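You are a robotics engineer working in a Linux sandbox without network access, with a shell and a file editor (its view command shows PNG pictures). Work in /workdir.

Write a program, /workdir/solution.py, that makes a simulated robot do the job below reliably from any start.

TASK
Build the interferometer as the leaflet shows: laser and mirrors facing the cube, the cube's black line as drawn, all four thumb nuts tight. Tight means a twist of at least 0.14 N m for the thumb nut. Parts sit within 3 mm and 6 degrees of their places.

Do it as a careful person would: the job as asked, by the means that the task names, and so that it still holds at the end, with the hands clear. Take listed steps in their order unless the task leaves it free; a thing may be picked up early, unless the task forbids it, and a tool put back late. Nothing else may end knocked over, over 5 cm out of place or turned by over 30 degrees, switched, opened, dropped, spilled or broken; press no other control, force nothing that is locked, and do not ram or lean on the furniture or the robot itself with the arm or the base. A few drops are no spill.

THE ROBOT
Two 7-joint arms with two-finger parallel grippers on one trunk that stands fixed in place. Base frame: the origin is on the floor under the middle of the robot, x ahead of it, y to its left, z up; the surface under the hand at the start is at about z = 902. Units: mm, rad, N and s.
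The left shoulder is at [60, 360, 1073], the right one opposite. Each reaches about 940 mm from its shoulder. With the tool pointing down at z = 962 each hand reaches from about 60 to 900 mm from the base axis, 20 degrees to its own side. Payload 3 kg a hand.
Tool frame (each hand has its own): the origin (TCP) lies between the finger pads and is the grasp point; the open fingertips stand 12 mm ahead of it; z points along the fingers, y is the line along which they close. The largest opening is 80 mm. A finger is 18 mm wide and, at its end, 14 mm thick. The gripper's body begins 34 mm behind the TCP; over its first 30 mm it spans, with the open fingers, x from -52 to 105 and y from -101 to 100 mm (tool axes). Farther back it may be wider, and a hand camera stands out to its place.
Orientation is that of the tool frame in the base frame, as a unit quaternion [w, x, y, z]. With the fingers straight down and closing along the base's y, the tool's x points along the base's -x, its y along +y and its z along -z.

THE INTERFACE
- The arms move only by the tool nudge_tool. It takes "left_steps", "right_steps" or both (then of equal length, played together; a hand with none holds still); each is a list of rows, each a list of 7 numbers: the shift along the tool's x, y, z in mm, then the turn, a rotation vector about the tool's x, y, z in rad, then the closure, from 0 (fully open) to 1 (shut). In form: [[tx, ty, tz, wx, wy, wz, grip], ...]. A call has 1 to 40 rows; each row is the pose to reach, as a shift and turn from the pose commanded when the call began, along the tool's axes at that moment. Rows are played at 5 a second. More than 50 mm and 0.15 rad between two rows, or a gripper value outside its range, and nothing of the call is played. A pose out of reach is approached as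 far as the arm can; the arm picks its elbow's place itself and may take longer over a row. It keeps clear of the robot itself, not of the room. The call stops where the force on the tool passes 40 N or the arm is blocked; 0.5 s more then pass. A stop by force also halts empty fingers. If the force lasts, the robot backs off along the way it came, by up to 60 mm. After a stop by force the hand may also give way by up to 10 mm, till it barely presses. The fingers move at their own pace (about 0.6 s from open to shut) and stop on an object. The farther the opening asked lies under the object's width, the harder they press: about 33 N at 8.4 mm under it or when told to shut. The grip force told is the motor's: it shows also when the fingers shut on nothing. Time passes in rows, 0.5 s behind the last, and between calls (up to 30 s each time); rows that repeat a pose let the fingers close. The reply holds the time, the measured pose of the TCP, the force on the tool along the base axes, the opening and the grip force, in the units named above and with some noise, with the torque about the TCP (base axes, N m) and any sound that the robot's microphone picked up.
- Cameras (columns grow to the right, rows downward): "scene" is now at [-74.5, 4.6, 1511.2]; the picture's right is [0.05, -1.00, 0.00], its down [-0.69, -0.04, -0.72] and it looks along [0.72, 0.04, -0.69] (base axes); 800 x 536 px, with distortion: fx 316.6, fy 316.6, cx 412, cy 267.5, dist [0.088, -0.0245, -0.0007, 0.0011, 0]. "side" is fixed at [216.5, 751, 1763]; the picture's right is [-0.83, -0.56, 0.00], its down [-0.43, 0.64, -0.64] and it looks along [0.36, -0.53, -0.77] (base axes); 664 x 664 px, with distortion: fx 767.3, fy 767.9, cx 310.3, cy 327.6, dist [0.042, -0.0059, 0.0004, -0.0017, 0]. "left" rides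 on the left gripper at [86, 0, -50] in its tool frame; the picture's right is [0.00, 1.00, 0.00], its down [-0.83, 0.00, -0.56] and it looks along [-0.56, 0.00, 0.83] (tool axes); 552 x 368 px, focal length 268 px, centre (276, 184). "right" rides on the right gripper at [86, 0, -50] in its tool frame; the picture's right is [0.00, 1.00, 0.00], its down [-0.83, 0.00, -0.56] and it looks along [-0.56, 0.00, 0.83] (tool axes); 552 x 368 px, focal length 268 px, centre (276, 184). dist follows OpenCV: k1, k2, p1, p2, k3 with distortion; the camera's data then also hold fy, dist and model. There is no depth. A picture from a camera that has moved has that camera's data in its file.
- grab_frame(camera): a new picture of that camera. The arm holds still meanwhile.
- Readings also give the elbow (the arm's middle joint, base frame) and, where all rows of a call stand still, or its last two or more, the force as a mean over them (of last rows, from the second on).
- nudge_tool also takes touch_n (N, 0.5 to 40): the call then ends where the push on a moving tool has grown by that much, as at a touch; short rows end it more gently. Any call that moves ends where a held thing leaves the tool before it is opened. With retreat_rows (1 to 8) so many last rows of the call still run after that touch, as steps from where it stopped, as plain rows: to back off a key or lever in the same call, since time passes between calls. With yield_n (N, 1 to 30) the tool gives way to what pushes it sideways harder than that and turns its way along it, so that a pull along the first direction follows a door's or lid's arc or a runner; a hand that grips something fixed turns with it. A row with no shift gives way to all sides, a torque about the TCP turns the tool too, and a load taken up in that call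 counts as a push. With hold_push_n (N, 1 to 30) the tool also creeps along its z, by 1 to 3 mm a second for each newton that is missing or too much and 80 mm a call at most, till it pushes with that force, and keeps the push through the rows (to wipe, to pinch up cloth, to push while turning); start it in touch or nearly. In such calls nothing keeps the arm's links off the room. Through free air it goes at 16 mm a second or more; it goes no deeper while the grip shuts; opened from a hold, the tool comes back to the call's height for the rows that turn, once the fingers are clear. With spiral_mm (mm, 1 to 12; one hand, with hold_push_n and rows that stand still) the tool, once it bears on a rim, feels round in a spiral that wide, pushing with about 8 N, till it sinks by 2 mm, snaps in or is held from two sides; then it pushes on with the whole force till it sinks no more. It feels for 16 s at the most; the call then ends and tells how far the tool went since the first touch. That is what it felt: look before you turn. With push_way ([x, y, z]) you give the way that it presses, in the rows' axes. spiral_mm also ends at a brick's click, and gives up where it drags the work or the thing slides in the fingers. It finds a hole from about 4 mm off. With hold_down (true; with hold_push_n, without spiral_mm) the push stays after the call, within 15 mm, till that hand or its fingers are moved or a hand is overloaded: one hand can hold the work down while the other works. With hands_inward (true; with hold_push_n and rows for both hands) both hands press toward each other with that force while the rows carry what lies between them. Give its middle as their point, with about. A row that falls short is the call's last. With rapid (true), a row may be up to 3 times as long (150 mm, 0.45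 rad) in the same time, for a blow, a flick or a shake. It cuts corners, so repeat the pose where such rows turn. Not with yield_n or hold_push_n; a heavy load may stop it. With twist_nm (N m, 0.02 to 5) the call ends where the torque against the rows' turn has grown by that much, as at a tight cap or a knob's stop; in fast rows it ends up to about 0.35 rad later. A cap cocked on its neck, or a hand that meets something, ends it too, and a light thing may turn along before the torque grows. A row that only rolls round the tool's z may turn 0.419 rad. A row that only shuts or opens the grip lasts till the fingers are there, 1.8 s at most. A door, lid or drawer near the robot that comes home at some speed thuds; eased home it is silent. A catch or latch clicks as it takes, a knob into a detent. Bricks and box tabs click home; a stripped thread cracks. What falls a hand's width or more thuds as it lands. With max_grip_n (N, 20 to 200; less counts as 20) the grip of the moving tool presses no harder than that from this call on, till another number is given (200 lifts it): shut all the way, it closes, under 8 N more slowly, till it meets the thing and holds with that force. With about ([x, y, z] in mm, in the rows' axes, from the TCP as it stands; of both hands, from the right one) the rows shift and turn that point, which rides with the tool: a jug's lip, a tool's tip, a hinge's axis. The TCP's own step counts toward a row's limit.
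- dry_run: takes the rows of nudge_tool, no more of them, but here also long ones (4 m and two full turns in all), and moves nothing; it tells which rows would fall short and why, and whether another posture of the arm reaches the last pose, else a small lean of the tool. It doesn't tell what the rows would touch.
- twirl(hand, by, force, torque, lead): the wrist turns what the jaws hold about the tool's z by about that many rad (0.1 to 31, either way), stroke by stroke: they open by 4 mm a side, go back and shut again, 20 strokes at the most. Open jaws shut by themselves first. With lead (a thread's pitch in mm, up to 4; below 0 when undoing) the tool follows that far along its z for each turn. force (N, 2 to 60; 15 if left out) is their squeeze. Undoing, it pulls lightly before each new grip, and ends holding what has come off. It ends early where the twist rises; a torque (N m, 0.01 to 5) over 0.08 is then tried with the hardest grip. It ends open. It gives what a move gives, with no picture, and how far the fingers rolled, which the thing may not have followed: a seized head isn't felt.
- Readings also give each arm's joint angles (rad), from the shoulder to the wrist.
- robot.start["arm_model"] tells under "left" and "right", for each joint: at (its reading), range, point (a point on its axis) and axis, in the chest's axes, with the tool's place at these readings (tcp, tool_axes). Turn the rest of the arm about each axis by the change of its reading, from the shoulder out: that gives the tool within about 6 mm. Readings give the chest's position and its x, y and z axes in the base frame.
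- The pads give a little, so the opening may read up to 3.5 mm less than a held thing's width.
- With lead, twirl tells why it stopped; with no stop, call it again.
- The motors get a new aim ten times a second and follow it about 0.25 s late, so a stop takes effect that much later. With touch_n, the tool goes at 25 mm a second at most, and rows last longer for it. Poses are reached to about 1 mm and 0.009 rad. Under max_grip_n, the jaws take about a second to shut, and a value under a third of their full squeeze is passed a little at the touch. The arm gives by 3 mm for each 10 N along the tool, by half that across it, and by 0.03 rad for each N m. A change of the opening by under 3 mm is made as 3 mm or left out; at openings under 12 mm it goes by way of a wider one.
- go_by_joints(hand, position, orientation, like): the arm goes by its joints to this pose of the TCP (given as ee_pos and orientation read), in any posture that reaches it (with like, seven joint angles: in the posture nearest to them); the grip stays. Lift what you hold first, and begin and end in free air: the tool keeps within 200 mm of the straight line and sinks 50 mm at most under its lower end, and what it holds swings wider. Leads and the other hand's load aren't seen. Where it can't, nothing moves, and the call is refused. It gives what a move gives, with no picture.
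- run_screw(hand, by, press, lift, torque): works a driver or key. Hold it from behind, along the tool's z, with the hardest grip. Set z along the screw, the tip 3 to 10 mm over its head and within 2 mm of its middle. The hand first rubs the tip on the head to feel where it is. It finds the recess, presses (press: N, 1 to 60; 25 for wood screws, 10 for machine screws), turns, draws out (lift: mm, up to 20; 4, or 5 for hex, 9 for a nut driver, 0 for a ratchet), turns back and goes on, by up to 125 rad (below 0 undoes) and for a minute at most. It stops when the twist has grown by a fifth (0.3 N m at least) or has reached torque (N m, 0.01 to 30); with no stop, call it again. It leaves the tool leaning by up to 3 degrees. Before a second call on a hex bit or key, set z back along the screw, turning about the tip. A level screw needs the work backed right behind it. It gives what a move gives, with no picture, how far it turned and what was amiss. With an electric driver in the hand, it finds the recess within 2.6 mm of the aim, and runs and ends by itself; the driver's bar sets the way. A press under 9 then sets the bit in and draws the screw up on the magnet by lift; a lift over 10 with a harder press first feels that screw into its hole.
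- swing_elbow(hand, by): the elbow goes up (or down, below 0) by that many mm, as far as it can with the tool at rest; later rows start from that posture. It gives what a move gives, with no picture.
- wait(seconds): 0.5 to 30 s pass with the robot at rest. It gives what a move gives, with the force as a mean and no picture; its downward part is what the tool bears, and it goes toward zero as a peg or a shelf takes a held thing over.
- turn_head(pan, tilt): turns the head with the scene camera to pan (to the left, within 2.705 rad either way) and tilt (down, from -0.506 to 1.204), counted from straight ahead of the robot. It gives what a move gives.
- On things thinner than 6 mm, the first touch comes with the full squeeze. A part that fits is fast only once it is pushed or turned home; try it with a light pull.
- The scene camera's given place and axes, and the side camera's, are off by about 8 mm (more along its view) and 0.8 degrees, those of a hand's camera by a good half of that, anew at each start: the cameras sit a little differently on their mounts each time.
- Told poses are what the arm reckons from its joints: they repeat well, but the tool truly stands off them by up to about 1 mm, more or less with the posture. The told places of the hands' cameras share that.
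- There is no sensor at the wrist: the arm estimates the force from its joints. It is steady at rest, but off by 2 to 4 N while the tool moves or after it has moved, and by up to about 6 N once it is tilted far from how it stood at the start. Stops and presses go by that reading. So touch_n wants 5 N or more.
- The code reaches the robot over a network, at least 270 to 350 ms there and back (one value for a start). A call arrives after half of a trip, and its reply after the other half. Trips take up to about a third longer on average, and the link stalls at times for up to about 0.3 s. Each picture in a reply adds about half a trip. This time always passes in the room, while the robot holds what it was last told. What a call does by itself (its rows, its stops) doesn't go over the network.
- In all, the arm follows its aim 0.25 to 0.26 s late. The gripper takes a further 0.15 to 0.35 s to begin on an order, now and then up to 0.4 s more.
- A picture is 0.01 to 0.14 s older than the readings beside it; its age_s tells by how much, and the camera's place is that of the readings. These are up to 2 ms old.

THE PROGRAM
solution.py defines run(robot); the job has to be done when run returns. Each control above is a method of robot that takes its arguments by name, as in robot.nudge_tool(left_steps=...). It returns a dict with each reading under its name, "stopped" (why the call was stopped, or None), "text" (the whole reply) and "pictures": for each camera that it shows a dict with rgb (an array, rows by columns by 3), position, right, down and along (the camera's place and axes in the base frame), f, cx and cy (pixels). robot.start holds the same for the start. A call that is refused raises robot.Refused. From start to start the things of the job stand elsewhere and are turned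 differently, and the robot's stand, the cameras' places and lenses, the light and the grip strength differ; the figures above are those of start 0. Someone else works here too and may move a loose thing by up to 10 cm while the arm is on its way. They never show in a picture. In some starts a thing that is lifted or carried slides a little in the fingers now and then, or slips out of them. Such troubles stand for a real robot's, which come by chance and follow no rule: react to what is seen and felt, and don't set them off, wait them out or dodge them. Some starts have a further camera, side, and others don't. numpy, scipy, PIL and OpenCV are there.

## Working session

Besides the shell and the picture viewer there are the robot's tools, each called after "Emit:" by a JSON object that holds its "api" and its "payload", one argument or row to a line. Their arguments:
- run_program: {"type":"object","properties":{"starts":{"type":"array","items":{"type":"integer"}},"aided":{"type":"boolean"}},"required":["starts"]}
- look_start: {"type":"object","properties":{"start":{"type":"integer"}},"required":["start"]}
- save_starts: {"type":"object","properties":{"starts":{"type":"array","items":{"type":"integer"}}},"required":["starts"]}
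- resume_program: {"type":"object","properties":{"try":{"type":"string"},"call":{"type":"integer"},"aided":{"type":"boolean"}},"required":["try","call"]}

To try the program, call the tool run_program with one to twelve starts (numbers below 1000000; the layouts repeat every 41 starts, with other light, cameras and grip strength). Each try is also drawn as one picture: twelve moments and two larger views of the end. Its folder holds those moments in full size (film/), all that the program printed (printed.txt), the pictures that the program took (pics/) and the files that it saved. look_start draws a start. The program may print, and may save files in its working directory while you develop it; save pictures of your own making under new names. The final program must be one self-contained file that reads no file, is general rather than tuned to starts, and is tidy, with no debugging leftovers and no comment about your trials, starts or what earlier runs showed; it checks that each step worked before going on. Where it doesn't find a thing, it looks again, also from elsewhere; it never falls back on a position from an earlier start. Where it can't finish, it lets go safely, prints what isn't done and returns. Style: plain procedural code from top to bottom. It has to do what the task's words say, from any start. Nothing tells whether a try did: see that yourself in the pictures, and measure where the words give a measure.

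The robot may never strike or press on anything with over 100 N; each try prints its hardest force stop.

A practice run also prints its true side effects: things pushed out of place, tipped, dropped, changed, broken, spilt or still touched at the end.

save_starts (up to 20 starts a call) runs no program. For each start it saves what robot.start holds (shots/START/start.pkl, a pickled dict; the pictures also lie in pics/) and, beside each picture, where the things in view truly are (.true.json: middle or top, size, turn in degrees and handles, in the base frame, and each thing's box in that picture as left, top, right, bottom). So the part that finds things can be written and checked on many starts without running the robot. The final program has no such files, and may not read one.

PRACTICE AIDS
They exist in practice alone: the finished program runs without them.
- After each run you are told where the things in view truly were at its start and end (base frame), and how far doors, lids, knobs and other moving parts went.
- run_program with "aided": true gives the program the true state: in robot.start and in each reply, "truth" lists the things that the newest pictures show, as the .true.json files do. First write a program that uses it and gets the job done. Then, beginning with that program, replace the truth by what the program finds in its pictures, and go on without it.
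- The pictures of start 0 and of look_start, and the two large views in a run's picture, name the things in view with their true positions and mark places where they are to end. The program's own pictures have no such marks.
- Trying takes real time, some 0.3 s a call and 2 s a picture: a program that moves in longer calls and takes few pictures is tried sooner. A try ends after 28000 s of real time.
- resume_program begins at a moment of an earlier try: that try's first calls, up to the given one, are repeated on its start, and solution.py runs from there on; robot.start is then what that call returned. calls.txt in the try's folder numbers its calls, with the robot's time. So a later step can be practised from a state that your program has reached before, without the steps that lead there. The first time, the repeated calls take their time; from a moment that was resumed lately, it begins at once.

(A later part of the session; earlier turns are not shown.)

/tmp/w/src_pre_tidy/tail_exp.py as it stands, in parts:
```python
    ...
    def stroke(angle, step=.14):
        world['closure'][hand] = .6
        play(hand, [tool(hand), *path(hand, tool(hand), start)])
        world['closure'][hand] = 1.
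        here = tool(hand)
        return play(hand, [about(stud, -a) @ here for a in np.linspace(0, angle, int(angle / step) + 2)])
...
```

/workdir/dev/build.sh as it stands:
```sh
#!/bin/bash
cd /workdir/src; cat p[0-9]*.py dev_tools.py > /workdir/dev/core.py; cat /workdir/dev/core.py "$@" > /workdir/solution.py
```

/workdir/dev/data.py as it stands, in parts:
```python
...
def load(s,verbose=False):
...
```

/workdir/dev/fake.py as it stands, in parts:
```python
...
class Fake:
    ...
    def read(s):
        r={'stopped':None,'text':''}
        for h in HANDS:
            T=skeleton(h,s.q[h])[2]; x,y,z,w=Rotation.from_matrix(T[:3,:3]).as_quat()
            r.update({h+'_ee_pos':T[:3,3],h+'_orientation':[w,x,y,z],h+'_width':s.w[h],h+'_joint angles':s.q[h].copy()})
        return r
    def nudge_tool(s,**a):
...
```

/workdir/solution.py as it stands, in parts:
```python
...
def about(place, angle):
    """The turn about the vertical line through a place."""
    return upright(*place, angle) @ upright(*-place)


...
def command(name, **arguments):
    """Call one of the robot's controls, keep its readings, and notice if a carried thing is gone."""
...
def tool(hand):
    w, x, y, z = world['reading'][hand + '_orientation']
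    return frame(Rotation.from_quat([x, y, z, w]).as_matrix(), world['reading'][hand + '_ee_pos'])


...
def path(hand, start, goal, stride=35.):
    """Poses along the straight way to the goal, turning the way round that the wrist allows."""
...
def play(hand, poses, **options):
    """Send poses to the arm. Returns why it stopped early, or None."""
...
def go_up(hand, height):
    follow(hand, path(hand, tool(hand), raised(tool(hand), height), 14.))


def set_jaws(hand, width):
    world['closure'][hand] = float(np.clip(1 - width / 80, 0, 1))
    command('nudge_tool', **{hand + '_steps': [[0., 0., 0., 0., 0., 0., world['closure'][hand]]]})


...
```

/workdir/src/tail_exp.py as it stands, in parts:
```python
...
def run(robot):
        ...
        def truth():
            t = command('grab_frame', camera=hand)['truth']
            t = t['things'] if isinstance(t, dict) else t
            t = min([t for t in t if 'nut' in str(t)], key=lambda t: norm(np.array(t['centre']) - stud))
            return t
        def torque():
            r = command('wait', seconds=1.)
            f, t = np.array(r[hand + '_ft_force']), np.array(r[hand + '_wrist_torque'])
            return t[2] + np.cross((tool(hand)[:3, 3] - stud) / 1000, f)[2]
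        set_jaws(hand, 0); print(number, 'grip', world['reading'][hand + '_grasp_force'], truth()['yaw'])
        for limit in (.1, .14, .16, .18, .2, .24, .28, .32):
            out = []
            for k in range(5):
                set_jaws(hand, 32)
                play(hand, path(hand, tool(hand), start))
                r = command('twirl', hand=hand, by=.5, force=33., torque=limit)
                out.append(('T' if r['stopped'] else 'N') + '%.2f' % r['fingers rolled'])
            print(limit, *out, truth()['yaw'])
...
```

Emit:
{"api": "resume_program", "payload": {
  "try": "024_start18",
  "call": 363,
  "aided": true
}}

```text
start 18: the program ran to its end; ended at 2137 s after 277 calls; force stops 0; side effects: none; picture: runs/030_start18/film.png
truly, at the start (base frame, mm): cell mount middle [732.0, -406.0, 924.0], turned 70.0 degrees; cell mount middle [471.0, -213.0, 922.0], turned 167.0 degrees; mirror cell middle [810.0, -337.0, 933.0], turned -90.0 degrees; mirror cell middle [810.0, -392.0, 933.0], turned -90.0 degrees; lens cell middle [810.0, -282.0, 933.0], turned -90.0 degrees; lens holder middle [625.0, 501.0, 922.0], turned 56.0 degrees; prism table middle [517.0, 346.0, 916.0], turned 133.0 degrees; splitter cube middle [727.0, 239.0, 915.0], turned -149.0 degrees; viewing screen middle [469.0, 124.0, 934.0], turned 153.0 degrees; laser riser middle [654.0, 321.0, 917.0], turned -88.0 degrees; laser head middle [950.0, 319.0, 914.0], turned 152.0 degrees; clamp bridge middle [857.0, 270.0, 920.0], turned -115.0 degrees; thumb nut middle [636.0, -249.0, 912.0], turned 48.0 degrees; thumb nut middle [718.0, -256.0, 912.0], turned 132.0 degrees; thumb nut middle [609.0, -412.0, 912.0], turned 71.0 degrees; thumb nut middle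 [660.0, -367.0, 912.0], turned -84.0 degrees
truly, at the end (base frame, mm): cell mount middle [685.0, -140.0, 934.0], turned -90.0 degrees; cell mount middle [788.0, -37.0, 934.0], turned 0.0 degrees; mirror cell middle [810.0, -337.0, 933.0], turned -90.0 degrees; mirror cell middle [810.0, -392.0, 933.0], turned -90.0 degrees; lens cell middle [810.0, -282.0, 933.0], turned -90.0 degrees; lens holder middle [625.0, 501.0, 922.0], turned 56.0 degrees; prism table middle [517.0, 346.0, 916.0], turned 133.0 degrees; splitter cube middle [727.0, 239.0, 915.0], turned -149.0 degrees; viewing screen middle [469.0, 124.0, 934.0], turned 153.0 degrees; laser riser middle [654.0, 321.0, 917.0], turned -88.0 degrees; laser head middle [950.0, 319.0, 914.0], turned 152.0 degrees; clamp bridge middle [857.0, 270.0, 920.0], turned -115.0 degrees; thumb nut middle [812.0, -37.0, 932.0], turned -27.0 degrees; thumb nut middle [718.0, -256.0, 912.0], turned 132.0 degrees; thumb nut middle [685.0, -164.0, 932.0], turned 59.0 degrees; thumb nut middle [660.0, -367.0, 912.0], turned -84.0 degrees
2 grip 24.0 -18.0
0.1 T0.02 T0.28 T0.28 T0.00 T0.00 -17.0
0.14 T0.28 T0.30 T0.30 T0.26 T0.28 -20.0
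0.16 T0.30 T0.30 T0.30 T0.30 T0.30 -21.0
0.18 T0.30 N0.51 T0.30 T0.30 T0.30 -23.0
0.2 N0.51 T0.30 N0.51 N0.51 N0.51 -25.0
0.24 N0.51 N0.51 N0.51 N0.51 N0.51 -26.0
0.28 N0.51 N0.51 N0.51 N0.51 N0.51 -26.0
0.32 N0.51 N0.51 N0.51 N0.51 N0.51 -27.0
3 grip 24.4 63.0
0.1 T0.00 T0.00 T0.00 T0.00 T0.00 62.0
0.14 T0.02 T0.02 T0.02 T0.00 T0.02 62.0
0.16 T0.02 T0.02 T0.02 T0.04 T0.04 61.0
0.18 T0.04 T0.04 N0.51 T0.04 T0.04 60.0
0.2 T0.04 T0.04 T0.04 T0.04 T0.04 60.0
0.24 N0.51 N0.51 N0.51 N0.51 N0.51 59.0
0.28 N0.51 N0.51 N0.51 N0.51 N0.51 59.0
0.32 N0.51 N0.51 N0.51 N0.51 N0.51 59.0
```

```bash
cd /workdir; python3 - <<'E'
s=open('src/tail_exp.py').read()
i=s.index("        set_jaws(hand, 0); print")
s=s[:i]+'''        def tw_(by, force, limit):
            set_jaws(hand, 32)
            play(hand, path(hand, tool(hand), start if by > 0 else about(stud, -.7) @ start))
            r = command('twirl', hand=hand, by=by, force=force, **({'torque': limit} if limit else {}))
            return ('T' if r['stopped'] else 'N') + '%.2f/%d:%d' % (r['fingers rolled'], r['strokes'], truth()['yaw'])
        print(number, 'at', truth()['yaw'])
        print('undo', *[tw_(-.5, 33., None) for k in range(3)])
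        for force, limit, by, count in ((2., .08, .4, 7), (4., .08, .3, 3), (6., .08, .3, 3), (9., .08, .3, 3), (33., .08, .1, 4), (33., .11, .1, 4), (33., .14, .1, 4), (33., .17, .1, 4), (33., .2, .1, 4)):
            print(force, limit, *[tw_(by, force, limit) for k in range(count)])
        out = []
        for k in range(8):
            stroke(hand, start, stud, length); out.append(truth()['yaw'])
        print('strokes', out)
        set_jaws(hand, 32); go_up(hand, 60); set_jaws(hand, 80)
'''
open('src/tail_exp.py','w').write(s)
E
dev/build.sh tail_exp.py; echo "WORLD, NUTS='$(ls /workdir/runs/024_start18/w*_4.pkl | head -1)', (2,3)" >> solution.py
```

```text
(no output)
```

Emit:
{"api": "resume_program", "payload": {
  "try": "024_start18",
  "call": 363,
  "aided": true
}}

```text
start 18: the program ran to its end; ended at 2195 s after 379 calls; force stops 0; side effects: none; picture: runs/031_start18/film.png
truly, at the start (base frame, mm): cell mount middle [732.0, -406.0, 924.0], turned 70.0 degrees; cell mount middle [471.0, -213.0, 922.0], turned 167.0 degrees; mirror cell middle [810.0, -337.0, 933.0], turned -90.0 degrees; mirror cell middle [810.0, -392.0, 933.0], turned -90.0 degrees; lens cell middle [810.0, -282.0, 933.0], turned -90.0 degrees; lens holder middle [625.0, 501.0, 922.0], turned 56.0 degrees; prism table middle [517.0, 346.0, 916.0], turned 133.0 degrees; splitter cube middle [727.0, 239.0, 915.0], turned -149.0 degrees; viewing screen middle [469.0, 124.0, 934.0], turned 153.0 degrees; laser riser middle [654.0, 321.0, 917.0], turned -88.0 degrees; laser head middle [950.0, 319.0, 914.0], turned 152.0 degrees; clamp bridge middle [857.0, 270.0, 920.0], turned -115.0 degrees; thumb nut middle [636.0, -249.0, 912.0], turned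 48.0 degrees; thumb nut middle [718.0, -256.0, 912.0], turned 132.0 degrees; thumb nut middle [609.0, -412.0, 912.0], turned 71.0 degrees; thumb nut middle [660.0, -367.0, 912.0], turned -84.0 degrees
truly, at the end (base frame, mm): cell mount middle [685.0, -140.0, 934.0], turned -90.0 degrees; cell mount middle [788.0, -37.0, 934.0], turned 0.0 degrees; mirror cell middle [810.0, -337.0, 933.0], turned -90.0 degrees; mirror cell middle [810.0, -392.0, 933.0], turned -90.0 degrees; lens cell middle [810.0, -282.0, 933.0], turned -90.0 degrees; lens holder middle [625.0, 501.0, 922.0], turned 56.0 degrees; prism table middle [517.0, 346.0, 916.0], turned 133.0 degrees; splitter cube middle [727.0, 239.0, 915.0], turned -149.0 degrees; viewing screen middle [469.0, 124.0, 934.0], turned 153.0 degrees; laser riser middle [654.0, 321.0, 917.0], turned -88.0 degrees; laser head middle [950.0, 319.0, 914.0], turned 152.0 degrees; clamp bridge middle [857.0, 270.0, 920.0], turned -115.0 degrees; thumb nut middle [812.0, -37.0, 932.0], turned -26.0 degrees; thumb nut middle [718.0, -256.0, 912.0], turned 132.0 degrees; thumb nut middle [685.0, -164.0, 932.0], turned 58.0 degrees; thumb nut middle [660.0, -367.0, 912.0], turned -84.0 degrees
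2 at -18.0
undo T-0.14/2:-5 N-0.51/2:18 N-0.51/1:48
2.0 0.08 N0.40/1:28 N0.40/2:8 T0.04/2:-7 T0.02/2:-7 T0.02/2:-7 T0.02/2:-8 T0.04/2:-8
4.0 0.08 T0.02/2:-8 T0.02/2:-9 T0.02/2:-9
6.0 0.08 T0.02/2:-8 T0.02/2:-8 T0.02/2:-8
9.0 0.08 T0.02/2:-8 T0.04/2:-8 T0.02/2:-7
33.0 0.08 T0.00/2:-8 N0.10/1:-8 T0.00/2:-8 T0.00/2:-8
33.0 0.11 N0.10/1:-8 N0.10/1:-8 N0.10/1:-8 N0.10/1:-8
33.0 0.14 N0.10/1:-8 N0.10/1:-8 N0.10/1:-9 N0.10/1:-8
33.0 0.17 N0.10/1:-8 N0.10/1:-9 N0.10/1:-9 N0.10/1:-9
33.0 0.2 N0.10/1:-9 N0.10/1:-9 N0.10/1:-9 N0.10/1:-9
strokes [-23.0, -24.0, -24.0, -25.0, -25.0, -26.0, -26.0, -26.0]
3 at 63.0
undo N-0.51/1:63 N-0.51/1:63 N-0.51/1:63
2.0 0.08 T0.00/2:63 T0.00/2:63 T0.00/2:63 T0.00/2:63 T0.00/2:63 T0.00/2:63 T0.00/2:63
4.0 0.08 T0.00/2:63 T0.00/2:63 T0.00/2:63
6.0 0.08 T0.00/2:63 T0.00/2:63 T0.00/2:63
9.0 0.08 T0.02/2:62 T0.00/2:62 T0.00/2:62
33.0 0.08 T0.00/2:62 T0.00/2:62 T0.00/2:62 T0.00/2:62
33.0 0.11 T0.00/2:62 T0.00/2:62 T0.00/2:62 T0.00/2:62
33.0 0.14 T0.00/2:62 T0.00/2:62 T0.00/2:62 T0.00/2:62
33.0 0.17 T0.00/2:62 T0.00/2:61 T0.00/2:61 T0.00/2:61
33.0 0.2 T0.00/2:61 T0.00/2:61 T0.00/2:61 T0.00/2:61
strokes [60.0, 60.0, 60.0, 59.0, 59.0, 59.0, 59.0, 58.0]
```

```bash
cd /workdir; cat > solution.py <<'E'
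def run(robot):
    rows = [[0, 0, 0, 0, 0, 0, 1]] * 3
    r = robot.nudge_tool(left_steps=rows, right_steps=rows)
    print('GRIP', r['left_grasp_force'], r['right_grasp_force'])
E
ls runs/026_start27/ | grep -v -E "^[kw][0-9]"; python3 - <<'E'
import pickle,glob
for f in sorted(glob.glob('/workdir/shots/*/start.pkl'))[:1]:
    d=pickle.load(open(f,'rb')); print(d.keys()); print(d['text'][:1500] if 'text' in d else '')
E
```

```text
calls.txt
film
film.png
log.txt
pics
printed.txt
solution.py
dict_keys(['stopped', 'text', 'time', 'left_ee_pos', 'left_orientation', 'left_ft_force', 'left_wrist_torque', 'left_width', 'left_grasp_force', 'left_joint angles', 'left_elbow', 'right_ee_pos', 'right_orientation', 'right_ft_force', 'right_wrist_torque', 'right_width', 'right_grasp_force', 'right_joint angles', 'right_elbow', 'chest position', 'chest axes', 'head pan, tilt', 'pictures', 'arm_model'])
time: 0.0
left_ee_pos: [571.1, 167.3, 1216.8]
left_orientation: [0.0, 0.0, 1.0, 0.0]
left_ft_force: [0.0, 0.0, 0.0]
left_wrist_torque: [0.0, 0.0, 0.0]
left_width: 80.0
left_grasp_force: 0.1
left_joint angles: [0.269, -0.051, 0.089, 1.752, 0.003, 1.438, 0.358]
left_elbow: [122.0, 335.1, 1393.0]
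right_ee_pos: [569.5, -355.3, 1232.0]
right_orientation: [0.0, 0.0, 1.0, 0.0]
right_ft_force: [0.0, 0.0, 0.0]
right_wrist_torque: [0.0, 0.0, 0.0]
right_width: 80.0
right_grasp_force: 0.1
right_joint angles: [0.03, -0.161, -0.017, 1.84, -0.003, 1.463, 0.012]
right_elbow: [91.1, -361.1, 1398.1]
chest position: [-0.1, 0.2, 1073.0]
chest axes: [[1.0, 0.0, 0.0], [0.0, 1.0, 0.0], [0.0, 0.0, 1.0]]
head pan, tilt: [0.052, 0.768]
```

Emit:
{"api": "run_program", "payload": {
  "starts": [0,1,2,3,4,5,6,7,8,9,18,41],
  "aided": true
}}

```text
start 0: the program ran to its end; ended at 2 s after 1 calls; force stops 0; side effects: none; picture: runs/032_start0/film.png
truly, at the start (base frame, mm): cell mount middle [403.0, -149.0, 922.0], turned -177.0 degrees; cell mount middle [541.0, -441.0, 924.0], turned -156.0 degrees; mirror cell middle [705.0, -363.0, 933.0], turned -89.0 degrees; mirror cell middle [707.0, -418.0, 933.0], turned -89.0 degrees; lens cell middle [704.0, -308.0, 933.0], turned -89.0 degrees; lens holder middle [372.0, 424.0, 922.0], turned -154.0 degrees; prism table middle [380.0, 207.0, 916.0], turned -71.0 degrees; splitter cube middle [409.0, 90.0, 913.0], turned -68.0 degrees; viewing screen middle [626.0, 445.0, 936.0], turned 63.0 degrees; laser riser middle [748.0, 455.0, 917.0], turned 99.0 degrees; laser head middle [640.0, 316.0, 916.0], turned 67.0 degrees; clamp bridge middle [549.0, 236.0, 920.0], turned 154.0 degrees; thumb nut middle [363.0, -213.0, 910.0], turned 71.0 degrees; thumb nut middle [543.0, -258.0, 912.0], turned -81.0 degrees; thumb nut middle [663.0, -215.0, 912.0], turned -99.0 degrees; thumb nut middle [369.0, -322.0, 910.0], turned 7.0 degrees
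truly, at the end (base frame, mm): cell mount middle [403.0, -149.0, 922.0], turned -177.0 degrees; cell mount middle [541.0, -441.0, 924.0], turned -156.0 degrees; mirror cell middle [705.0, -363.0, 933.0], turned -89.0 degrees; mirror cell middle [707.0, -418.0, 933.0], turned -89.0 degrees; lens cell middle [704.0, -308.0, 933.0], turned -89.0 degrees; lens holder middle [372.0, 424.0, 922.0], turned -154.0 degrees; prism table middle [380.0, 207.0, 916.0], turned -71.0 degrees; splitter cube middle [409.0, 90.0, 913.0], turned -68.0 degrees; viewing screen middle [626.0, 445.0, 936.0], turned 63.0 degrees; laser riser middle [748.0, 455.0, 917.0], turned 99.0 degrees; laser head middle [640.0, 316.0, 916.0], turned 67.0 degrees; clamp bridge middle [549.0, 236.0, 920.0], turned 154.0 degrees; thumb nut middle [363.0, -213.0, 910.0], turned 71.0 degrees; thumb nut middle [543.0, -258.0, 912.0], turned -81.0 degrees; thumb nut middle [663.0, -215.0, 912.0], turned -99.0 degrees; thumb nut middle [369.0, -322.0, 910.0], turned 7.0 degrees
GRIP 25.6 25.9

start 1: the program ran to its end; ended at 2 s after 1 calls; force stops 0; side effects: none; picture: runs/032_start1/film.png
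truly, at the start (base frame, mm): cell mount middle [348.0, -391.0, 922.0], turned -115.0 degrees; cell mount middle [850.0, -517.0, 922.0], turned 13.0 degrees; mirror cell middle [741.0, -359.0, 933.0], turned -86.0 degrees; mirror cell middle [745.0, -414.0, 933.0], turned -86.0 degrees; lens cell middle [737.0, -305.0, 933.0], turned -86.0 degrees; lens holder middle [500.0, 113.0, 922.0], turned 12.0 degrees; prism table middle [677.0, 185.0, 918.0], turned 108.0 degrees; splitter cube middle [814.0, 350.0, 914.0], turned 88.0 degrees; viewing screen middle [833.0, 431.0, 934.0], turned 137.0 degrees; laser riser middle [614.0, 290.0, 917.0], turned -82.0 degrees; laser head middle [865.0, 221.0, 914.0], turned 54.0 degrees; clamp bridge middle [739.0, 281.0, 920.0], turned 37.0 degrees; thumb nut middle [471.0, -201.0, 910.0], turned 80.0 degrees; thumb nut middle [575.0, -426.0, 912.0], turned 170.0 degrees; thumb nut middle [424.0, -165.0, 910.0], turned -9.0 degrees; thumb nut middle [741.0, -556.0, 910.0], turned -131.0 degrees
truly, at the end (base frame, mm): cell mount middle [348.0, -391.0, 922.0], turned -115.0 degrees; cell mount middle [850.0, -517.0, 922.0], turned 13.0 degrees; mirror cell middle [741.0, -359.0, 933.0], turned -86.0 degrees; mirror cell middle [745.0, -414.0, 933.0], turned -86.0 degrees; lens cell middle [737.0, -305.0, 933.0], turned -86.0 degrees; lens holder middle [500.0, 113.0, 922.0], turned 12.0 degrees; prism table middle [677.0, 185.0, 918.0], turned 108.0 degrees; splitter cube middle [814.0, 350.0, 914.0], turned 88.0 degrees; viewing screen middle [833.0, 431.0, 934.0], turned 137.0 degrees; laser riser middle [614.0, 290.0, 917.0], turned -82.0 degrees; laser head middle [865.0, 221.0, 914.0], turned 54.0 degrees; clamp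 bridge middle [739.0, 281.0, 920.0], turned 37.0 degrees; thumb nut middle [471.0, -201.0, 910.0], turned 80.0 degrees; thumb nut middle [575.0, -426.0, 912.0], turned 170.0 degrees; thumb nut middle [424.0, -165.0, 910.0], turned -9.0 degrees; thumb nut middle [741.0, -556.0, 910.0], turned -131.0 degrees
GRIP 25.7 24.8

start 2: the program ran to its end; ended at 2 s after 1 calls; force stops 0; side effects: none; picture: runs/032_start2/film.png
truly, at the start (base frame, mm): cell mount middle [704.0, -484.0, 924.0], turned 162.0 degrees; cell mount middle [405.0, -184.0, 922.0], turned 94.0 degrees; mirror cell middle [710.0, -337.0, 933.0], turned -90.0 degrees; mirror cell middle [710.0, -392.0, 933.0], turned -90.0 degrees; lens cell middle [710.0, -282.0, 933.0], turned -90.0 degrees; lens holder middle [435.0, 78.0, 922.0], turned 45.0 degrees; prism table middle [423.0, -63.0, 916.0], turned 64.0 degrees; splitter cube middle [601.0, 224.0, 915.0], turned -136.0 degrees; viewing screen middle [512.0, 279.0, 936.0], turned 84.0 degrees; laser riser middle [379.0, 276.0, 915.0], turned -163.0 degrees; laser head middle [844.0, 359.0, 914.0], turned -42.0 degrees; clamp bridge middle [636.0, 288.0, 920.0], turned -40.0 degrees; thumb nut middle [804.0, -416.0, 910.0], turned -78.0 degrees; thumb nut middle [593.0, -239.0, 912.0], turned -98.0 degrees; thumb nut middle [511.0, -319.0, 912.0], turned -31.0 degrees; thumb nut middle [467.0, -184.0, 911.0], turned -13.0 degrees
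truly, at the end (base frame, mm): cell mount middle [704.0, -484.0, 924.0], turned 162.0 degrees; cell mount middle [405.0, -184.0, 922.0], turned 94.0 degrees; mirror cell middle [710.0, -337.0, 933.0], turned -90.0 degrees; mirror cell middle [710.0, -392.0, 933.0], turned -90.0 degrees; lens cell middle [710.0, -282.0, 933.0], turned -90.0 degrees; lens holder middle [435.0, 78.0, 922.0], turned 45.0 degrees; prism table middle [423.0, -63.0, 916.0], turned 64.0 degrees; splitter cube middle [601.0, 224.0, 915.0], turned -136.0 degrees; viewing screen middle [512.0, 279.0, 936.0], turned 84.0 degrees; laser riser middle [379.0, 276.0, 915.0], turned -163.0 degrees; laser head middle [844.0, 359.0, 914.0], turned -42.0 degrees; clamp bridge middle [636.0, 288.0, 920.0], turned -40.0 degrees; thumb nut middle [804.0, -416.0, 910.0], turned -78.0 degrees; thumb nut middle [593.0, -239.0, 912.0], turned -98.0 degrees; thumb nut middle [511.0, -319.0, 912.0], turned -31.0 degrees; thumb nut middle [467.0, -184.0, 911.0], turned -13.0 degrees
GRIP 18.5 16.1

start 3: the program ran to its end; ended at 2 s after 1 calls; force stops 0; side effects: none; picture: runs/032_start3/film.png
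truly, at the start (base frame, mm): cell mount middle [556.0, -93.0, 924.0], turned -118.0 degrees; cell mount middle [455.0, -117.0, 922.0], turned 3.0 degrees; mirror cell middle [760.0, -187.0, 933.0], turned -90.0 degrees; mirror cell middle [760.0, -242.0, 933.0], turned -90.0 degrees; lens cell middle [760.0, -132.0, 933.0], turned -90.0 degrees; lens holder middle [644.0, 524.0, 924.0], turned 94.0 degrees; prism table middle [427.0, 161.0, 916.0], turned -172.0 degrees; splitter cube middle [466.0, 426.0, 913.0], turned -105.0 degrees; viewing screen middle [718.0, 422.0, 936.0], turned -89.0 degrees; laser riser middle [586.0, 436.0, 917.0], turned -93.0 degrees; laser head middle [739.0, 558.0, 916.0], turned 39.0 degrees; clamp bridge middle [387.0, 412.0, 918.0], turned -143.0 degrees; thumb nut middle [873.0, -174.0, 910.0], turned 97.0 degrees; thumb nut middle [359.0, 122.0, 910.0], turned 99.0 degrees; thumb nut middle [657.0, -126.0, 912.0], turned 158.0 degrees; thumb nut middle [637.0, -257.0, 912.0], turned -52.0 degrees
truly, at the end (base frame, mm): cell mount middle [556.0, -93.0, 924.0], turned -118.0 degrees; cell mount middle [455.0, -117.0, 922.0], turned 3.0 degrees; mirror cell middle [760.0, -187.0, 933.0], turned -90.0 degrees; mirror cell middle [760.0, -242.0, 933.0], turned -90.0 degrees; lens cell middle [760.0, -132.0, 933.0], turned -90.0 degrees; lens holder middle [644.0, 524.0, 924.0], turned 94.0 degrees; prism table middle [427.0, 161.0, 916.0], turned -172.0 degrees; splitter cube middle [466.0, 426.0, 913.0], turned -105.0 degrees; viewing screen middle [718.0, 422.0, 936.0], turned -89.0 degrees; laser riser middle [586.0, 436.0, 917.0], turned -93.0 degrees; laser head middle [739.0, 558.0, 916.0], turned 39.0 degrees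; clamp bridge middle [387.0, 412.0, 918.0], turned -143.0 degrees; thumb nut middle [873.0, -174.0, 910.0], turned 97.0 degrees; thumb nut middle [359.0, 122.0, 910.0], turned 99.0 degrees; thumb nut middle [657.0, -126.0, 912.0], turned 158.0 degrees; thumb nut middle [637.0, -257.0, 912.0], turned -52.0 degrees
GRIP 23.1 24.8

start 4: the program ran to its end; ended at 2 s after 1 calls; force stops 0; side effects: none; picture: runs/032_start4/film.png
truly, at the start (base frame, mm): cell mount middle [589.0, -363.0, 924.0], turned -75.0 degrees; cell mount middle [592.0, -540.0, 924.0], turned 155.0 degrees; mirror cell middle [721.0, -368.0, 933.0], turned -95.0 degrees; mirror cell middle [717.0, -423.0, 933.0], turned -95.0 degrees; lens cell middle [726.0, -313.0, 933.0], turned -95.0 degrees; lens holder middle [661.0, 189.0, 924.0], turned 80.0 degrees; prism table middle [617.0, 311.0, 918.0], turned -136.0 degrees; splitter cube middle [929.0, 261.0, 913.0], turned 112.0 degrees; viewing screen middle [722.0, 428.0, 934.0], turned 45.0 degrees; laser riser middle [392.0, 33.0, 915.0], turned 169.0 degrees; laser head middle [582.0, 214.0, 916.0], turned -62.0 degrees; clamp bridge middle [758.0, 184.0, 920.0], turned 3.0 degrees; thumb nut middle [493.0, -172.0, 910.0], turned 6.0 degrees; thumb nut middle [451.0, -223.0, 910.0], turned 87.0 degrees; thumb nut middle [713.0, -506.0, 912.0], turned 43.0 degrees; thumb nut middle [382.0, -445.0, 910.0], turned -179.0 degrees
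truly, at the end (base frame, mm): cell mount middle [589.0, -363.0, 924.0], turned -75.0 degrees; cell mount middle [592.0, -540.0, 924.0], turned 155.0 degrees; mirror cell middle [721.0, -368.0, 933.0], turned -95.0 degrees; mirror cell middle [717.0, -423.0, 933.0], turned -95.0 degrees; lens cell middle [726.0, -313.0, 933.0], turned -95.0 degrees; lens holder middle [661.0, 189.0, 924.0], turned 80.0 degrees; prism table middle [617.0, 311.0, 918.0], turned -136.0 degrees; splitter cube middle [929.0, 261.0, 913.0], turned 112.0 degrees; viewing screen middle [722.0, 428.0, 934.0], turned 45.0 degrees; laser riser middle [392.0, 33.0, 915.0], turned 169.0 degrees; laser head middle [582.0, 214.0, 916.0], turned -62.0 degrees; clamp bridge middle [758.0, 184.0, 920.0], turned 3.0 degrees; thumb nut middle [493.0, -172.0, 910.0], turned 6.0 degrees; thumb nut middle [451.0, -223.0, 910.0], turned 87.0 degrees; thumb nut middle [713.0, -506.0, 912.0], turned 43.0 degrees; thumb nut middle [382.0, -445.0, 910.0], turned -179.0 degrees
GRIP 32.5 32.7

start 5: the program ran to its end; ended at 2 s after 1 calls; force stops 0; side effects: none; picture: runs/032_start5/film.png
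truly, at the start (base frame, mm): cell mount middle [399.0, -133.0, 922.0], turned -65.0 degrees; cell mount middle [461.0, -455.0, 922.0], turned -17.0 degrees; mirror cell middle [792.0, -328.0, 933.0], turned -87.0 degrees; mirror cell middle [794.0, -383.0, 933.0], turned -87.0 degrees; lens cell middle [789.0, -274.0, 933.0], turned -87.0 degrees; lens holder middle [888.0, 275.0, 922.0], turned 53.0 degrees; prism table middle [666.0, 210.0, 918.0], turned 62.0 degrees; splitter cube middle [596.0, 312.0, 915.0], turned -58.0 degrees; viewing screen middle [495.0, 228.0, 934.0], turned 126.0 degrees; laser riser middle [727.0, 387.0, 917.0], turned -152.0 degrees; laser head middle [825.0, 468.0, 915.0], turned 92.0 degrees; clamp bridge middle [805.0, 239.0, 920.0], turned 169.0 degrees; thumb nut middle [675.0, -267.0, 912.0], turned -141.0 degrees; thumb nut middle [676.0, -546.0, 910.0], turned -166.0 degrees; thumb nut middle [562.0, -80.0, 910.0], turned 157.0 degrees; thumb nut middle [960.0, -375.0, 910.0], turned 126.0 degrees
truly, at the end (base frame, mm): cell mount middle [399.0, -133.0, 922.0], turned -65.0 degrees; cell mount middle [461.0, -455.0, 922.0], turned -17.0 degrees; mirror cell middle [792.0, -328.0, 933.0], turned -87.0 degrees; mirror cell middle [794.0, -383.0, 933.0], turned -87.0 degrees; lens cell middle [789.0, -274.0, 933.0], turned -87.0 degrees; lens holder middle [888.0, 275.0, 922.0], turned 53.0 degrees; prism table middle [666.0, 210.0, 918.0], turned 62.0 degrees; splitter cube middle [596.0, 312.0, 915.0], turned -58.0 degrees; viewing screen middle [495.0, 228.0, 934.0], turned 126.0 degrees; laser riser middle [727.0, 387.0, 917.0], turned -152.0 degrees; laser head middle [825.0, 468.0, 915.0], turned 92.0 degrees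; clamp bridge middle [805.0, 239.0, 920.0], turned 169.0 degrees; thumb nut middle [675.0, -267.0, 912.0], turned -141.0 degrees; thumb nut middle [676.0, -546.0, 910.0], turned -166.0 degrees; thumb nut middle [562.0, -80.0, 910.0], turned 157.0 degrees; thumb nut middle [960.0, -375.0, 910.0], turned 126.0 degrees
GRIP 27.6 30.0

start 6: the program ran to its end; ended at 2 s after 1 calls; force stops 0; side effects: none; picture: runs/032_start6/film.png
truly, at the start (base frame, mm): cell mount middle [596.0, -287.0, 924.0], turned 150.0 degrees; cell mount middle [348.0, -242.0, 922.0], turned -10.0 degrees; mirror cell middle [710.0, -307.0, 933.0], turned -90.0 degrees; mirror cell middle [710.0, -362.0, 933.0], turned -90.0 degrees; lens cell middle [710.0, -252.0, 933.0], turned -90.0 degrees; lens holder middle [464.0, 480.0, 922.0], turned 24.0 degrees; prism table middle [549.0, 340.0, 918.0], turned -146.0 degrees; splitter cube middle [575.0, 271.0, 915.0], turned 176.0 degrees; viewing screen middle [371.0, 221.0, 934.0], turned -129.0 degrees; laser riser middle [662.0, 253.0, 917.0], turned -118.0 degrees; laser head middle [360.0, 343.0, 914.0], turned 112.0 degrees; clamp bridge middle [837.0, 325.0, 918.0], turned -103.0 degrees; thumb nut middle [308.0, -142.0, 910.0], turned 76.0 degrees; thumb nut middle [833.0, -427.0, 910.0], turned 0.0 degrees; thumb nut middle [420.0, -376.0, 910.0], turned -139.0 degrees; thumb nut middle [515.0, -324.0, 912.0], turned 91.0 degrees
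truly, at the end (base frame, mm): cell mount middle [596.0, -287.0, 924.0], turned 150.0 degrees; cell mount middle [348.0, -242.0, 922.0], turned -10.0 degrees; mirror cell middle [710.0, -307.0, 933.0], turned -90.0 degrees; mirror cell middle [710.0, -362.0, 933.0], turned -90.0 degrees; lens cell middle [710.0, -252.0, 933.0], turned -90.0 degrees; lens holder middle [464.0, 480.0, 922.0], turned 24.0 degrees; prism table middle [549.0, 340.0, 918.0], turned -146.0 degrees; splitter cube middle [575.0, 271.0, 915.0], turned 176.0 degrees; viewing screen middle [371.0, 221.0, 934.0], turned -129.0 degrees; laser riser middle [662.0, 253.0, 917.0], turned -118.0 degrees; laser head middle [360.0, 343.0, 914.0], turned 112.0 degrees; clamp bridge middle [837.0, 325.0, 918.0], turned -103.0 degrees; thumb nut middle [308.0, -142.0, 910.0], turned 76.0 degrees; thumb nut middle [833.0, -427.0, 910.0], turned 0.0 degrees; thumb nut middle [420.0, -376.0, 910.0], turned -139.0 degrees; thumb nut middle [515.0, -324.0, 912.0], turned 91.0 degrees
GRIP 21.7 21.7

start 7: the program ran to its end; ended at 2 s after 1 calls; force stops 0; side effects: none; picture: runs/032_start7/film.png
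truly, at the start (base frame, mm): cell mount middle [513.0, -329.0, 922.0], turned -124.0 degrees; cell mount middle [521.0, -59.0, 922.0], turned -174.0 degrees; mirror cell middle [796.0, -266.0, 933.0], turned -87.0 degrees; mirror cell middle [798.0, -321.0, 933.0], turned -87.0 degrees; lens cell middle [793.0, -211.0, 933.0], turned -87.0 degrees; lens holder middle [693.0, 297.0, 924.0], turned -76.0 degrees; prism table middle [794.0, 327.0, 918.0], turned -4.0 degrees; splitter cube middle [538.0, 201.0, 913.0], turned 51.0 degrees; viewing screen middle [467.0, 369.0, 934.0], turned 83.0 degrees; laser riser middle [905.0, 421.0, 915.0], turned 160.0 degrees; laser head middle [922.0, 505.0, 914.0], turned 154.0 degrees; clamp bridge middle [625.0, 376.0, 920.0], turned 18.0 degrees; thumb nut middle [719.0, -264.0, 912.0], turned 103.0 degrees; thumb nut middle [601.0, -356.0, 912.0], turned -78.0 degrees; thumb nut middle [689.0, -447.0, 910.0], turned -19.0 degrees; thumb nut middle [677.0, -388.0, 912.0], turned -98.0 degrees
truly, at the end (base frame, mm): cell mount middle [513.0, -329.0, 922.0], turned -124.0 degrees; cell mount middle [521.0, -59.0, 922.0], turned -174.0 degrees; mirror cell middle [796.0, -266.0, 933.0], turned -87.0 degrees; mirror cell middle [798.0, -321.0, 933.0], turned -87.0 degrees; lens cell middle [793.0, -211.0, 933.0], turned -87.0 degrees; lens holder middle [693.0, 297.0, 924.0], turned -76.0 degrees; prism table middle [794.0, 327.0, 918.0], turned -4.0 degrees; splitter cube middle [538.0, 201.0, 913.0], turned 51.0 degrees; viewing screen middle [467.0, 369.0, 934.0], turned 83.0 degrees; laser riser middle [905.0, 421.0, 915.0], turned 160.0 degrees; laser head middle [922.0, 505.0, 914.0], turned 154.0 degrees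; clamp bridge middle [625.0, 376.0, 920.0], turned 18.0 degrees; thumb nut middle [719.0, -264.0, 912.0], turned 103.0 degrees; thumb nut middle [601.0, -356.0, 912.0], turned -78.0 degrees; thumb nut middle [689.0, -447.0, 910.0], turned -19.0 degrees; thumb nut middle [677.0, -388.0, 912.0], turned -98.0 degrees
GRIP 27.0 27.4

start 8: the program ran to its end; ended at 2 s after 1 calls; force stops 0; side effects: none; picture: runs/032_start8/film.png
truly, at the start (base frame, mm): cell mount middle [631.0, -265.0, 924.0], turned -173.0 degrees; cell mount middle [472.0, -327.0, 924.0], turned 162.0 degrees; mirror cell middle [745.0, -321.0, 933.0], turned -93.0 degrees; mirror cell middle [742.0, -376.0, 933.0], turned -93.0 degrees; lens cell middle [747.0, -266.0, 933.0], turned -93.0 degrees; lens holder middle [714.0, 246.0, 924.0], turned 23.0 degrees; prism table middle [550.0, 418.0, 918.0], turned 23.0 degrees; splitter cube middle [506.0, 79.0, 913.0], turned 56.0 degrees; viewing screen middle [398.0, 143.0, 934.0], turned 80.0 degrees; laser riser middle [927.0, 318.0, 915.0], turned 11.0 degrees; laser head middle [720.0, 418.0, 916.0], turned 60.0 degrees; clamp bridge middle [589.0, 241.0, 920.0], turned -135.0 degrees; thumb nut middle [426.0, -152.0, 910.0], turned 28.0 degrees; thumb nut middle [397.0, -518.0, 910.0], turned -160.0 degrees; thumb nut middle [846.0, -489.0, 910.0], turned 78.0 degrees; thumb nut middle [533.0, -233.0, 912.0], turned 146.0 degrees
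truly, at the end (base frame, mm): cell mount middle [631.0, -265.0, 924.0], turned -173.0 degrees; cell mount middle [472.0, -327.0, 924.0], turned 162.0 degrees; mirror cell middle [745.0, -321.0, 933.0], turned -93.0 degrees; mirror cell middle [742.0, -376.0, 933.0], turned -93.0 degrees; lens cell middle [747.0, -266.0, 933.0], turned -93.0 degrees; lens holder middle [714.0, 246.0, 924.0], turned 23.0 degrees; prism table middle [550.0, 418.0, 918.0], turned 23.0 degrees; splitter cube middle [506.0, 79.0, 913.0], turned 56.0 degrees; viewing screen middle [398.0, 143.0, 934.0], turned 80.0 degrees; laser riser middle [927.0, 318.0, 915.0], turned 11.0 degrees; laser head middle [720.0, 418.0, 916.0], turned 60.0 degrees; clamp bridge middle [589.0, 241.0, 920.0], turned -135.0 degrees; thumb nut middle [426.0, -152.0, 910.0], turned 28.0 degrees; thumb nut middle [397.0, -518.0, 910.0], turned -160.0 degrees; thumb nut middle [846.0, -489.0, 910.0], turned 78.0 degrees; thumb nut middle [533.0, -233.0, 912.0], turned 146.0 degrees
GRIP 28.0 17.1

start 9: the program ran to its end; ended at 2 s after 1 calls; force stops 0; side effects: none; picture: runs/032_start9/film.png
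truly, at the start (base frame, mm): cell mount middle [702.0, -471.0, 924.0], turned -170.0 degrees; cell mount middle [330.0, -343.0, 922.0], turned 24.0 degrees; mirror cell middle [606.0, -323.0, 933.0], turned -66.0 degrees; mirror cell middle [628.0, -373.0, 933.0], turned -66.0 degrees; lens cell middle [583.0, -272.0, 933.0], turned -66.0 degrees; lens holder middle [567.0, 294.0, 924.0], turned 44.0 degrees; prism table middle [646.0, 357.0, 918.0], turned -4.0 degrees; splitter cube middle [685.0, 189.0, 915.0], turned 18.0 degrees; viewing screen middle [416.0, 15.0, 934.0], turned 20.0 degrees; laser riser middle [597.0, 471.0, 917.0], turned -47.0 degrees; laser head middle [453.0, 354.0, 916.0], turned 75.0 degrees; clamp bridge middle [745.0, 137.0, 918.0], turned -179.0 degrees; thumb nut middle [493.0, -368.0, 912.0], turned -154.0 degrees; thumb nut middle [439.0, -77.0, 910.0], turned -137.0 degrees; thumb nut middle [393.0, -442.0, 910.0], turned -157.0 degrees; thumb nut middle [889.0, -352.0, 910.0], turned -9.0 degrees
truly, at the end (base frame, mm): cell mount middle [702.0, -471.0, 924.0], turned -170.0 degrees; cell mount middle [330.0, -343.0, 922.0], turned 24.0 degrees; mirror cell middle [606.0, -323.0, 933.0], turned -66.0 degrees; mirror cell middle [628.0, -373.0, 933.0], turned -66.0 degrees; lens cell middle [583.0, -272.0, 933.0], turned -66.0 degrees; lens holder middle [567.0, 294.0, 924.0], turned 44.0 degrees; prism table middle [646.0, 357.0, 918.0], turned -4.0 degrees; splitter cube middle [685.0, 189.0, 915.0], turned 18.0 degrees; viewing screen middle [416.0, 15.0, 934.0], turned 20.0 degrees; laser riser middle [597.0, 471.0, 917.0], turned -47.0 degrees; laser head middle [453.0, 354.0, 916.0], turned 75.0 degrees; clamp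 bridge middle [745.0, 137.0, 918.0], turned -179.0 degrees; thumb nut middle [493.0, -368.0, 912.0], turned -154.0 degrees; thumb nut middle [439.0, -77.0, 910.0], turned -137.0 degrees; thumb nut middle [393.0, -442.0, 910.0], turned -157.0 degrees; thumb nut middle [889.0, -352.0, 910.0], turned -9.0 degrees
GRIP 30.4 30.1

start 18: the program ran to its end; ended at 2 s after 1 calls; force stops 0; side effects: none; picture: runs/032_start18/film.png
truly, at the start (base frame, mm): cell mount middle [732.0, -406.0, 924.0], turned 70.0 degrees; cell mount middle [471.0, -213.0, 922.0], turned 167.0 degrees; mirror cell middle [810.0, -337.0, 933.0], turned -90.0 degrees; mirror cell middle [810.0, -392.0, 933.0], turned -90.0 degrees; lens cell middle [810.0, -282.0, 933.0], turned -90.0 degrees; lens holder middle [625.0, 501.0, 922.0], turned 56.0 degrees; prism table middle [517.0, 346.0, 916.0], turned 133.0 degrees; splitter cube middle [727.0, 239.0, 915.0], turned -149.0 degrees; viewing screen middle [469.0, 124.0, 934.0], turned 153.0 degrees; laser riser middle [654.0, 321.0, 917.0], turned -88.0 degrees; laser head middle [950.0, 319.0, 914.0], turned 152.0 degrees; clamp bridge middle [857.0, 270.0, 920.0], turned -115.0 degrees; thumb nut middle [636.0, -249.0, 912.0], turned 48.0 degrees; thumb nut middle [718.0, -256.0, 912.0], turned 132.0 degrees; thumb nut middle [609.0, -412.0, 912.0], turned 71.0 degrees; thumb nut middle [660.0, -367.0, 912.0], turned -84.0 degrees
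truly, at the end (base frame, mm): cell mount middle [732.0, -406.0, 924.0], turned 70.0 degrees; cell mount middle [471.0, -213.0, 922.0], turned 167.0 degrees; mirror cell middle [810.0, -337.0, 933.0], turned -90.0 degrees; mirror cell middle [810.0, -392.0, 933.0], turned -90.0 degrees; lens cell middle [810.0, -282.0, 933.0], turned -90.0 degrees; lens holder middle [625.0, 501.0, 922.0], turned 56.0 degrees; prism table middle [517.0, 346.0, 916.0], turned 133.0 degrees; splitter cube middle [727.0, 239.0, 915.0], turned -149.0 degrees; viewing screen middle [469.0, 124.0, 934.0], turned 153.0 degrees; laser riser middle [654.0, 321.0, 917.0], turned -88.0 degrees; laser head middle [950.0, 319.0, 914.0], turned 152.0 degrees; clamp bridge middle [857.0, 270.0, 920.0], turned -115.0 degrees; thumb nut middle [636.0, -249.0, 912.0], turned 48.0 degrees; thumb nut middle [718.0, -256.0, 912.0], turned 132.0 degrees; thumb nut middle [609.0, -412.0, 912.0], turned 71.0 degrees; thumb nut middle [660.0, -367.0, 912.0], turned -84.0 degrees
GRIP 19.4 16.5

start 41: the program ran to its end; ended at 2 s after 1 calls; force stops 0; side effects: none; picture: runs/032_start41/film.png
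truly, at the start (base frame, mm): cell mount middle [403.0, -149.0, 922.0], turned -177.0 degrees; cell mount middle [541.0, -442.0, 924.0], turned -156.0 degrees; mirror cell middle [705.0, -363.0, 933.0], turned -89.0 degrees; mirror cell middle [706.0, -418.0, 933.0], turned -89.0 degrees; lens cell middle [704.0, -308.0, 933.0], turned -89.0 degrees; lens holder middle [372.0, 424.0, 922.0], turned -154.0 degrees; prism table middle [380.0, 207.0, 916.0], turned -71.0 degrees; splitter cube middle [409.0, 90.0, 913.0], turned -69.0 degrees; viewing screen middle [626.0, 445.0, 936.0], turned 63.0 degrees; laser riser middle [748.0, 455.0, 917.0], turned 99.0 degrees; laser head middle [640.0, 316.0, 916.0], turned 67.0 degrees; clamp bridge middle [549.0, 235.0, 920.0], turned 154.0 degrees; thumb nut middle [363.0, -213.0, 910.0], turned 71.0 degrees; thumb nut middle [543.0, -258.0, 912.0], turned -81.0 degrees; thumb nut middle [663.0, -215.0, 912.0], turned -99.0 degrees; thumb nut middle [369.0, -322.0, 910.0], turned 7.0 degrees
truly, at the end (base frame, mm): cell mount middle [403.0, -149.0, 922.0], turned -177.0 degrees; cell mount middle [541.0, -442.0, 924.0], turned -156.0 degrees; mirror cell middle [705.0, -363.0, 933.0], turned -89.0 degrees; mirror cell middle [706.0, -418.0, 933.0], turned -89.0 degrees; lens cell middle [704.0, -308.0, 933.0], turned -89.0 degrees; lens holder middle [372.0, 424.0, 922.0], turned -154.0 degrees; prism table middle [380.0, 207.0, 916.0], turned -71.0 degrees; splitter cube middle [409.0, 90.0, 913.0], turned -69.0 degrees; viewing screen middle [626.0, 445.0, 936.0], turned 63.0 degrees; laser riser middle [748.0, 455.0, 917.0], turned 99.0 degrees; laser head middle [640.0, 316.0, 916.0], turned 67.0 degrees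; clamp bridge middle [549.0, 235.0, 920.0], turned 154.0 degrees; thumb nut middle [363.0, -213.0, 910.0], turned 71.0 degrees; thumb nut middle [543.0, -258.0, 912.0], turned -81.0 degrees; thumb nut middle [663.0, -215.0, 912.0], turned -99.0 degrees; thumb nut middle [369.0, -322.0, 910.0], turned 7.0 degrees
GRIP 17.4 17.0
```

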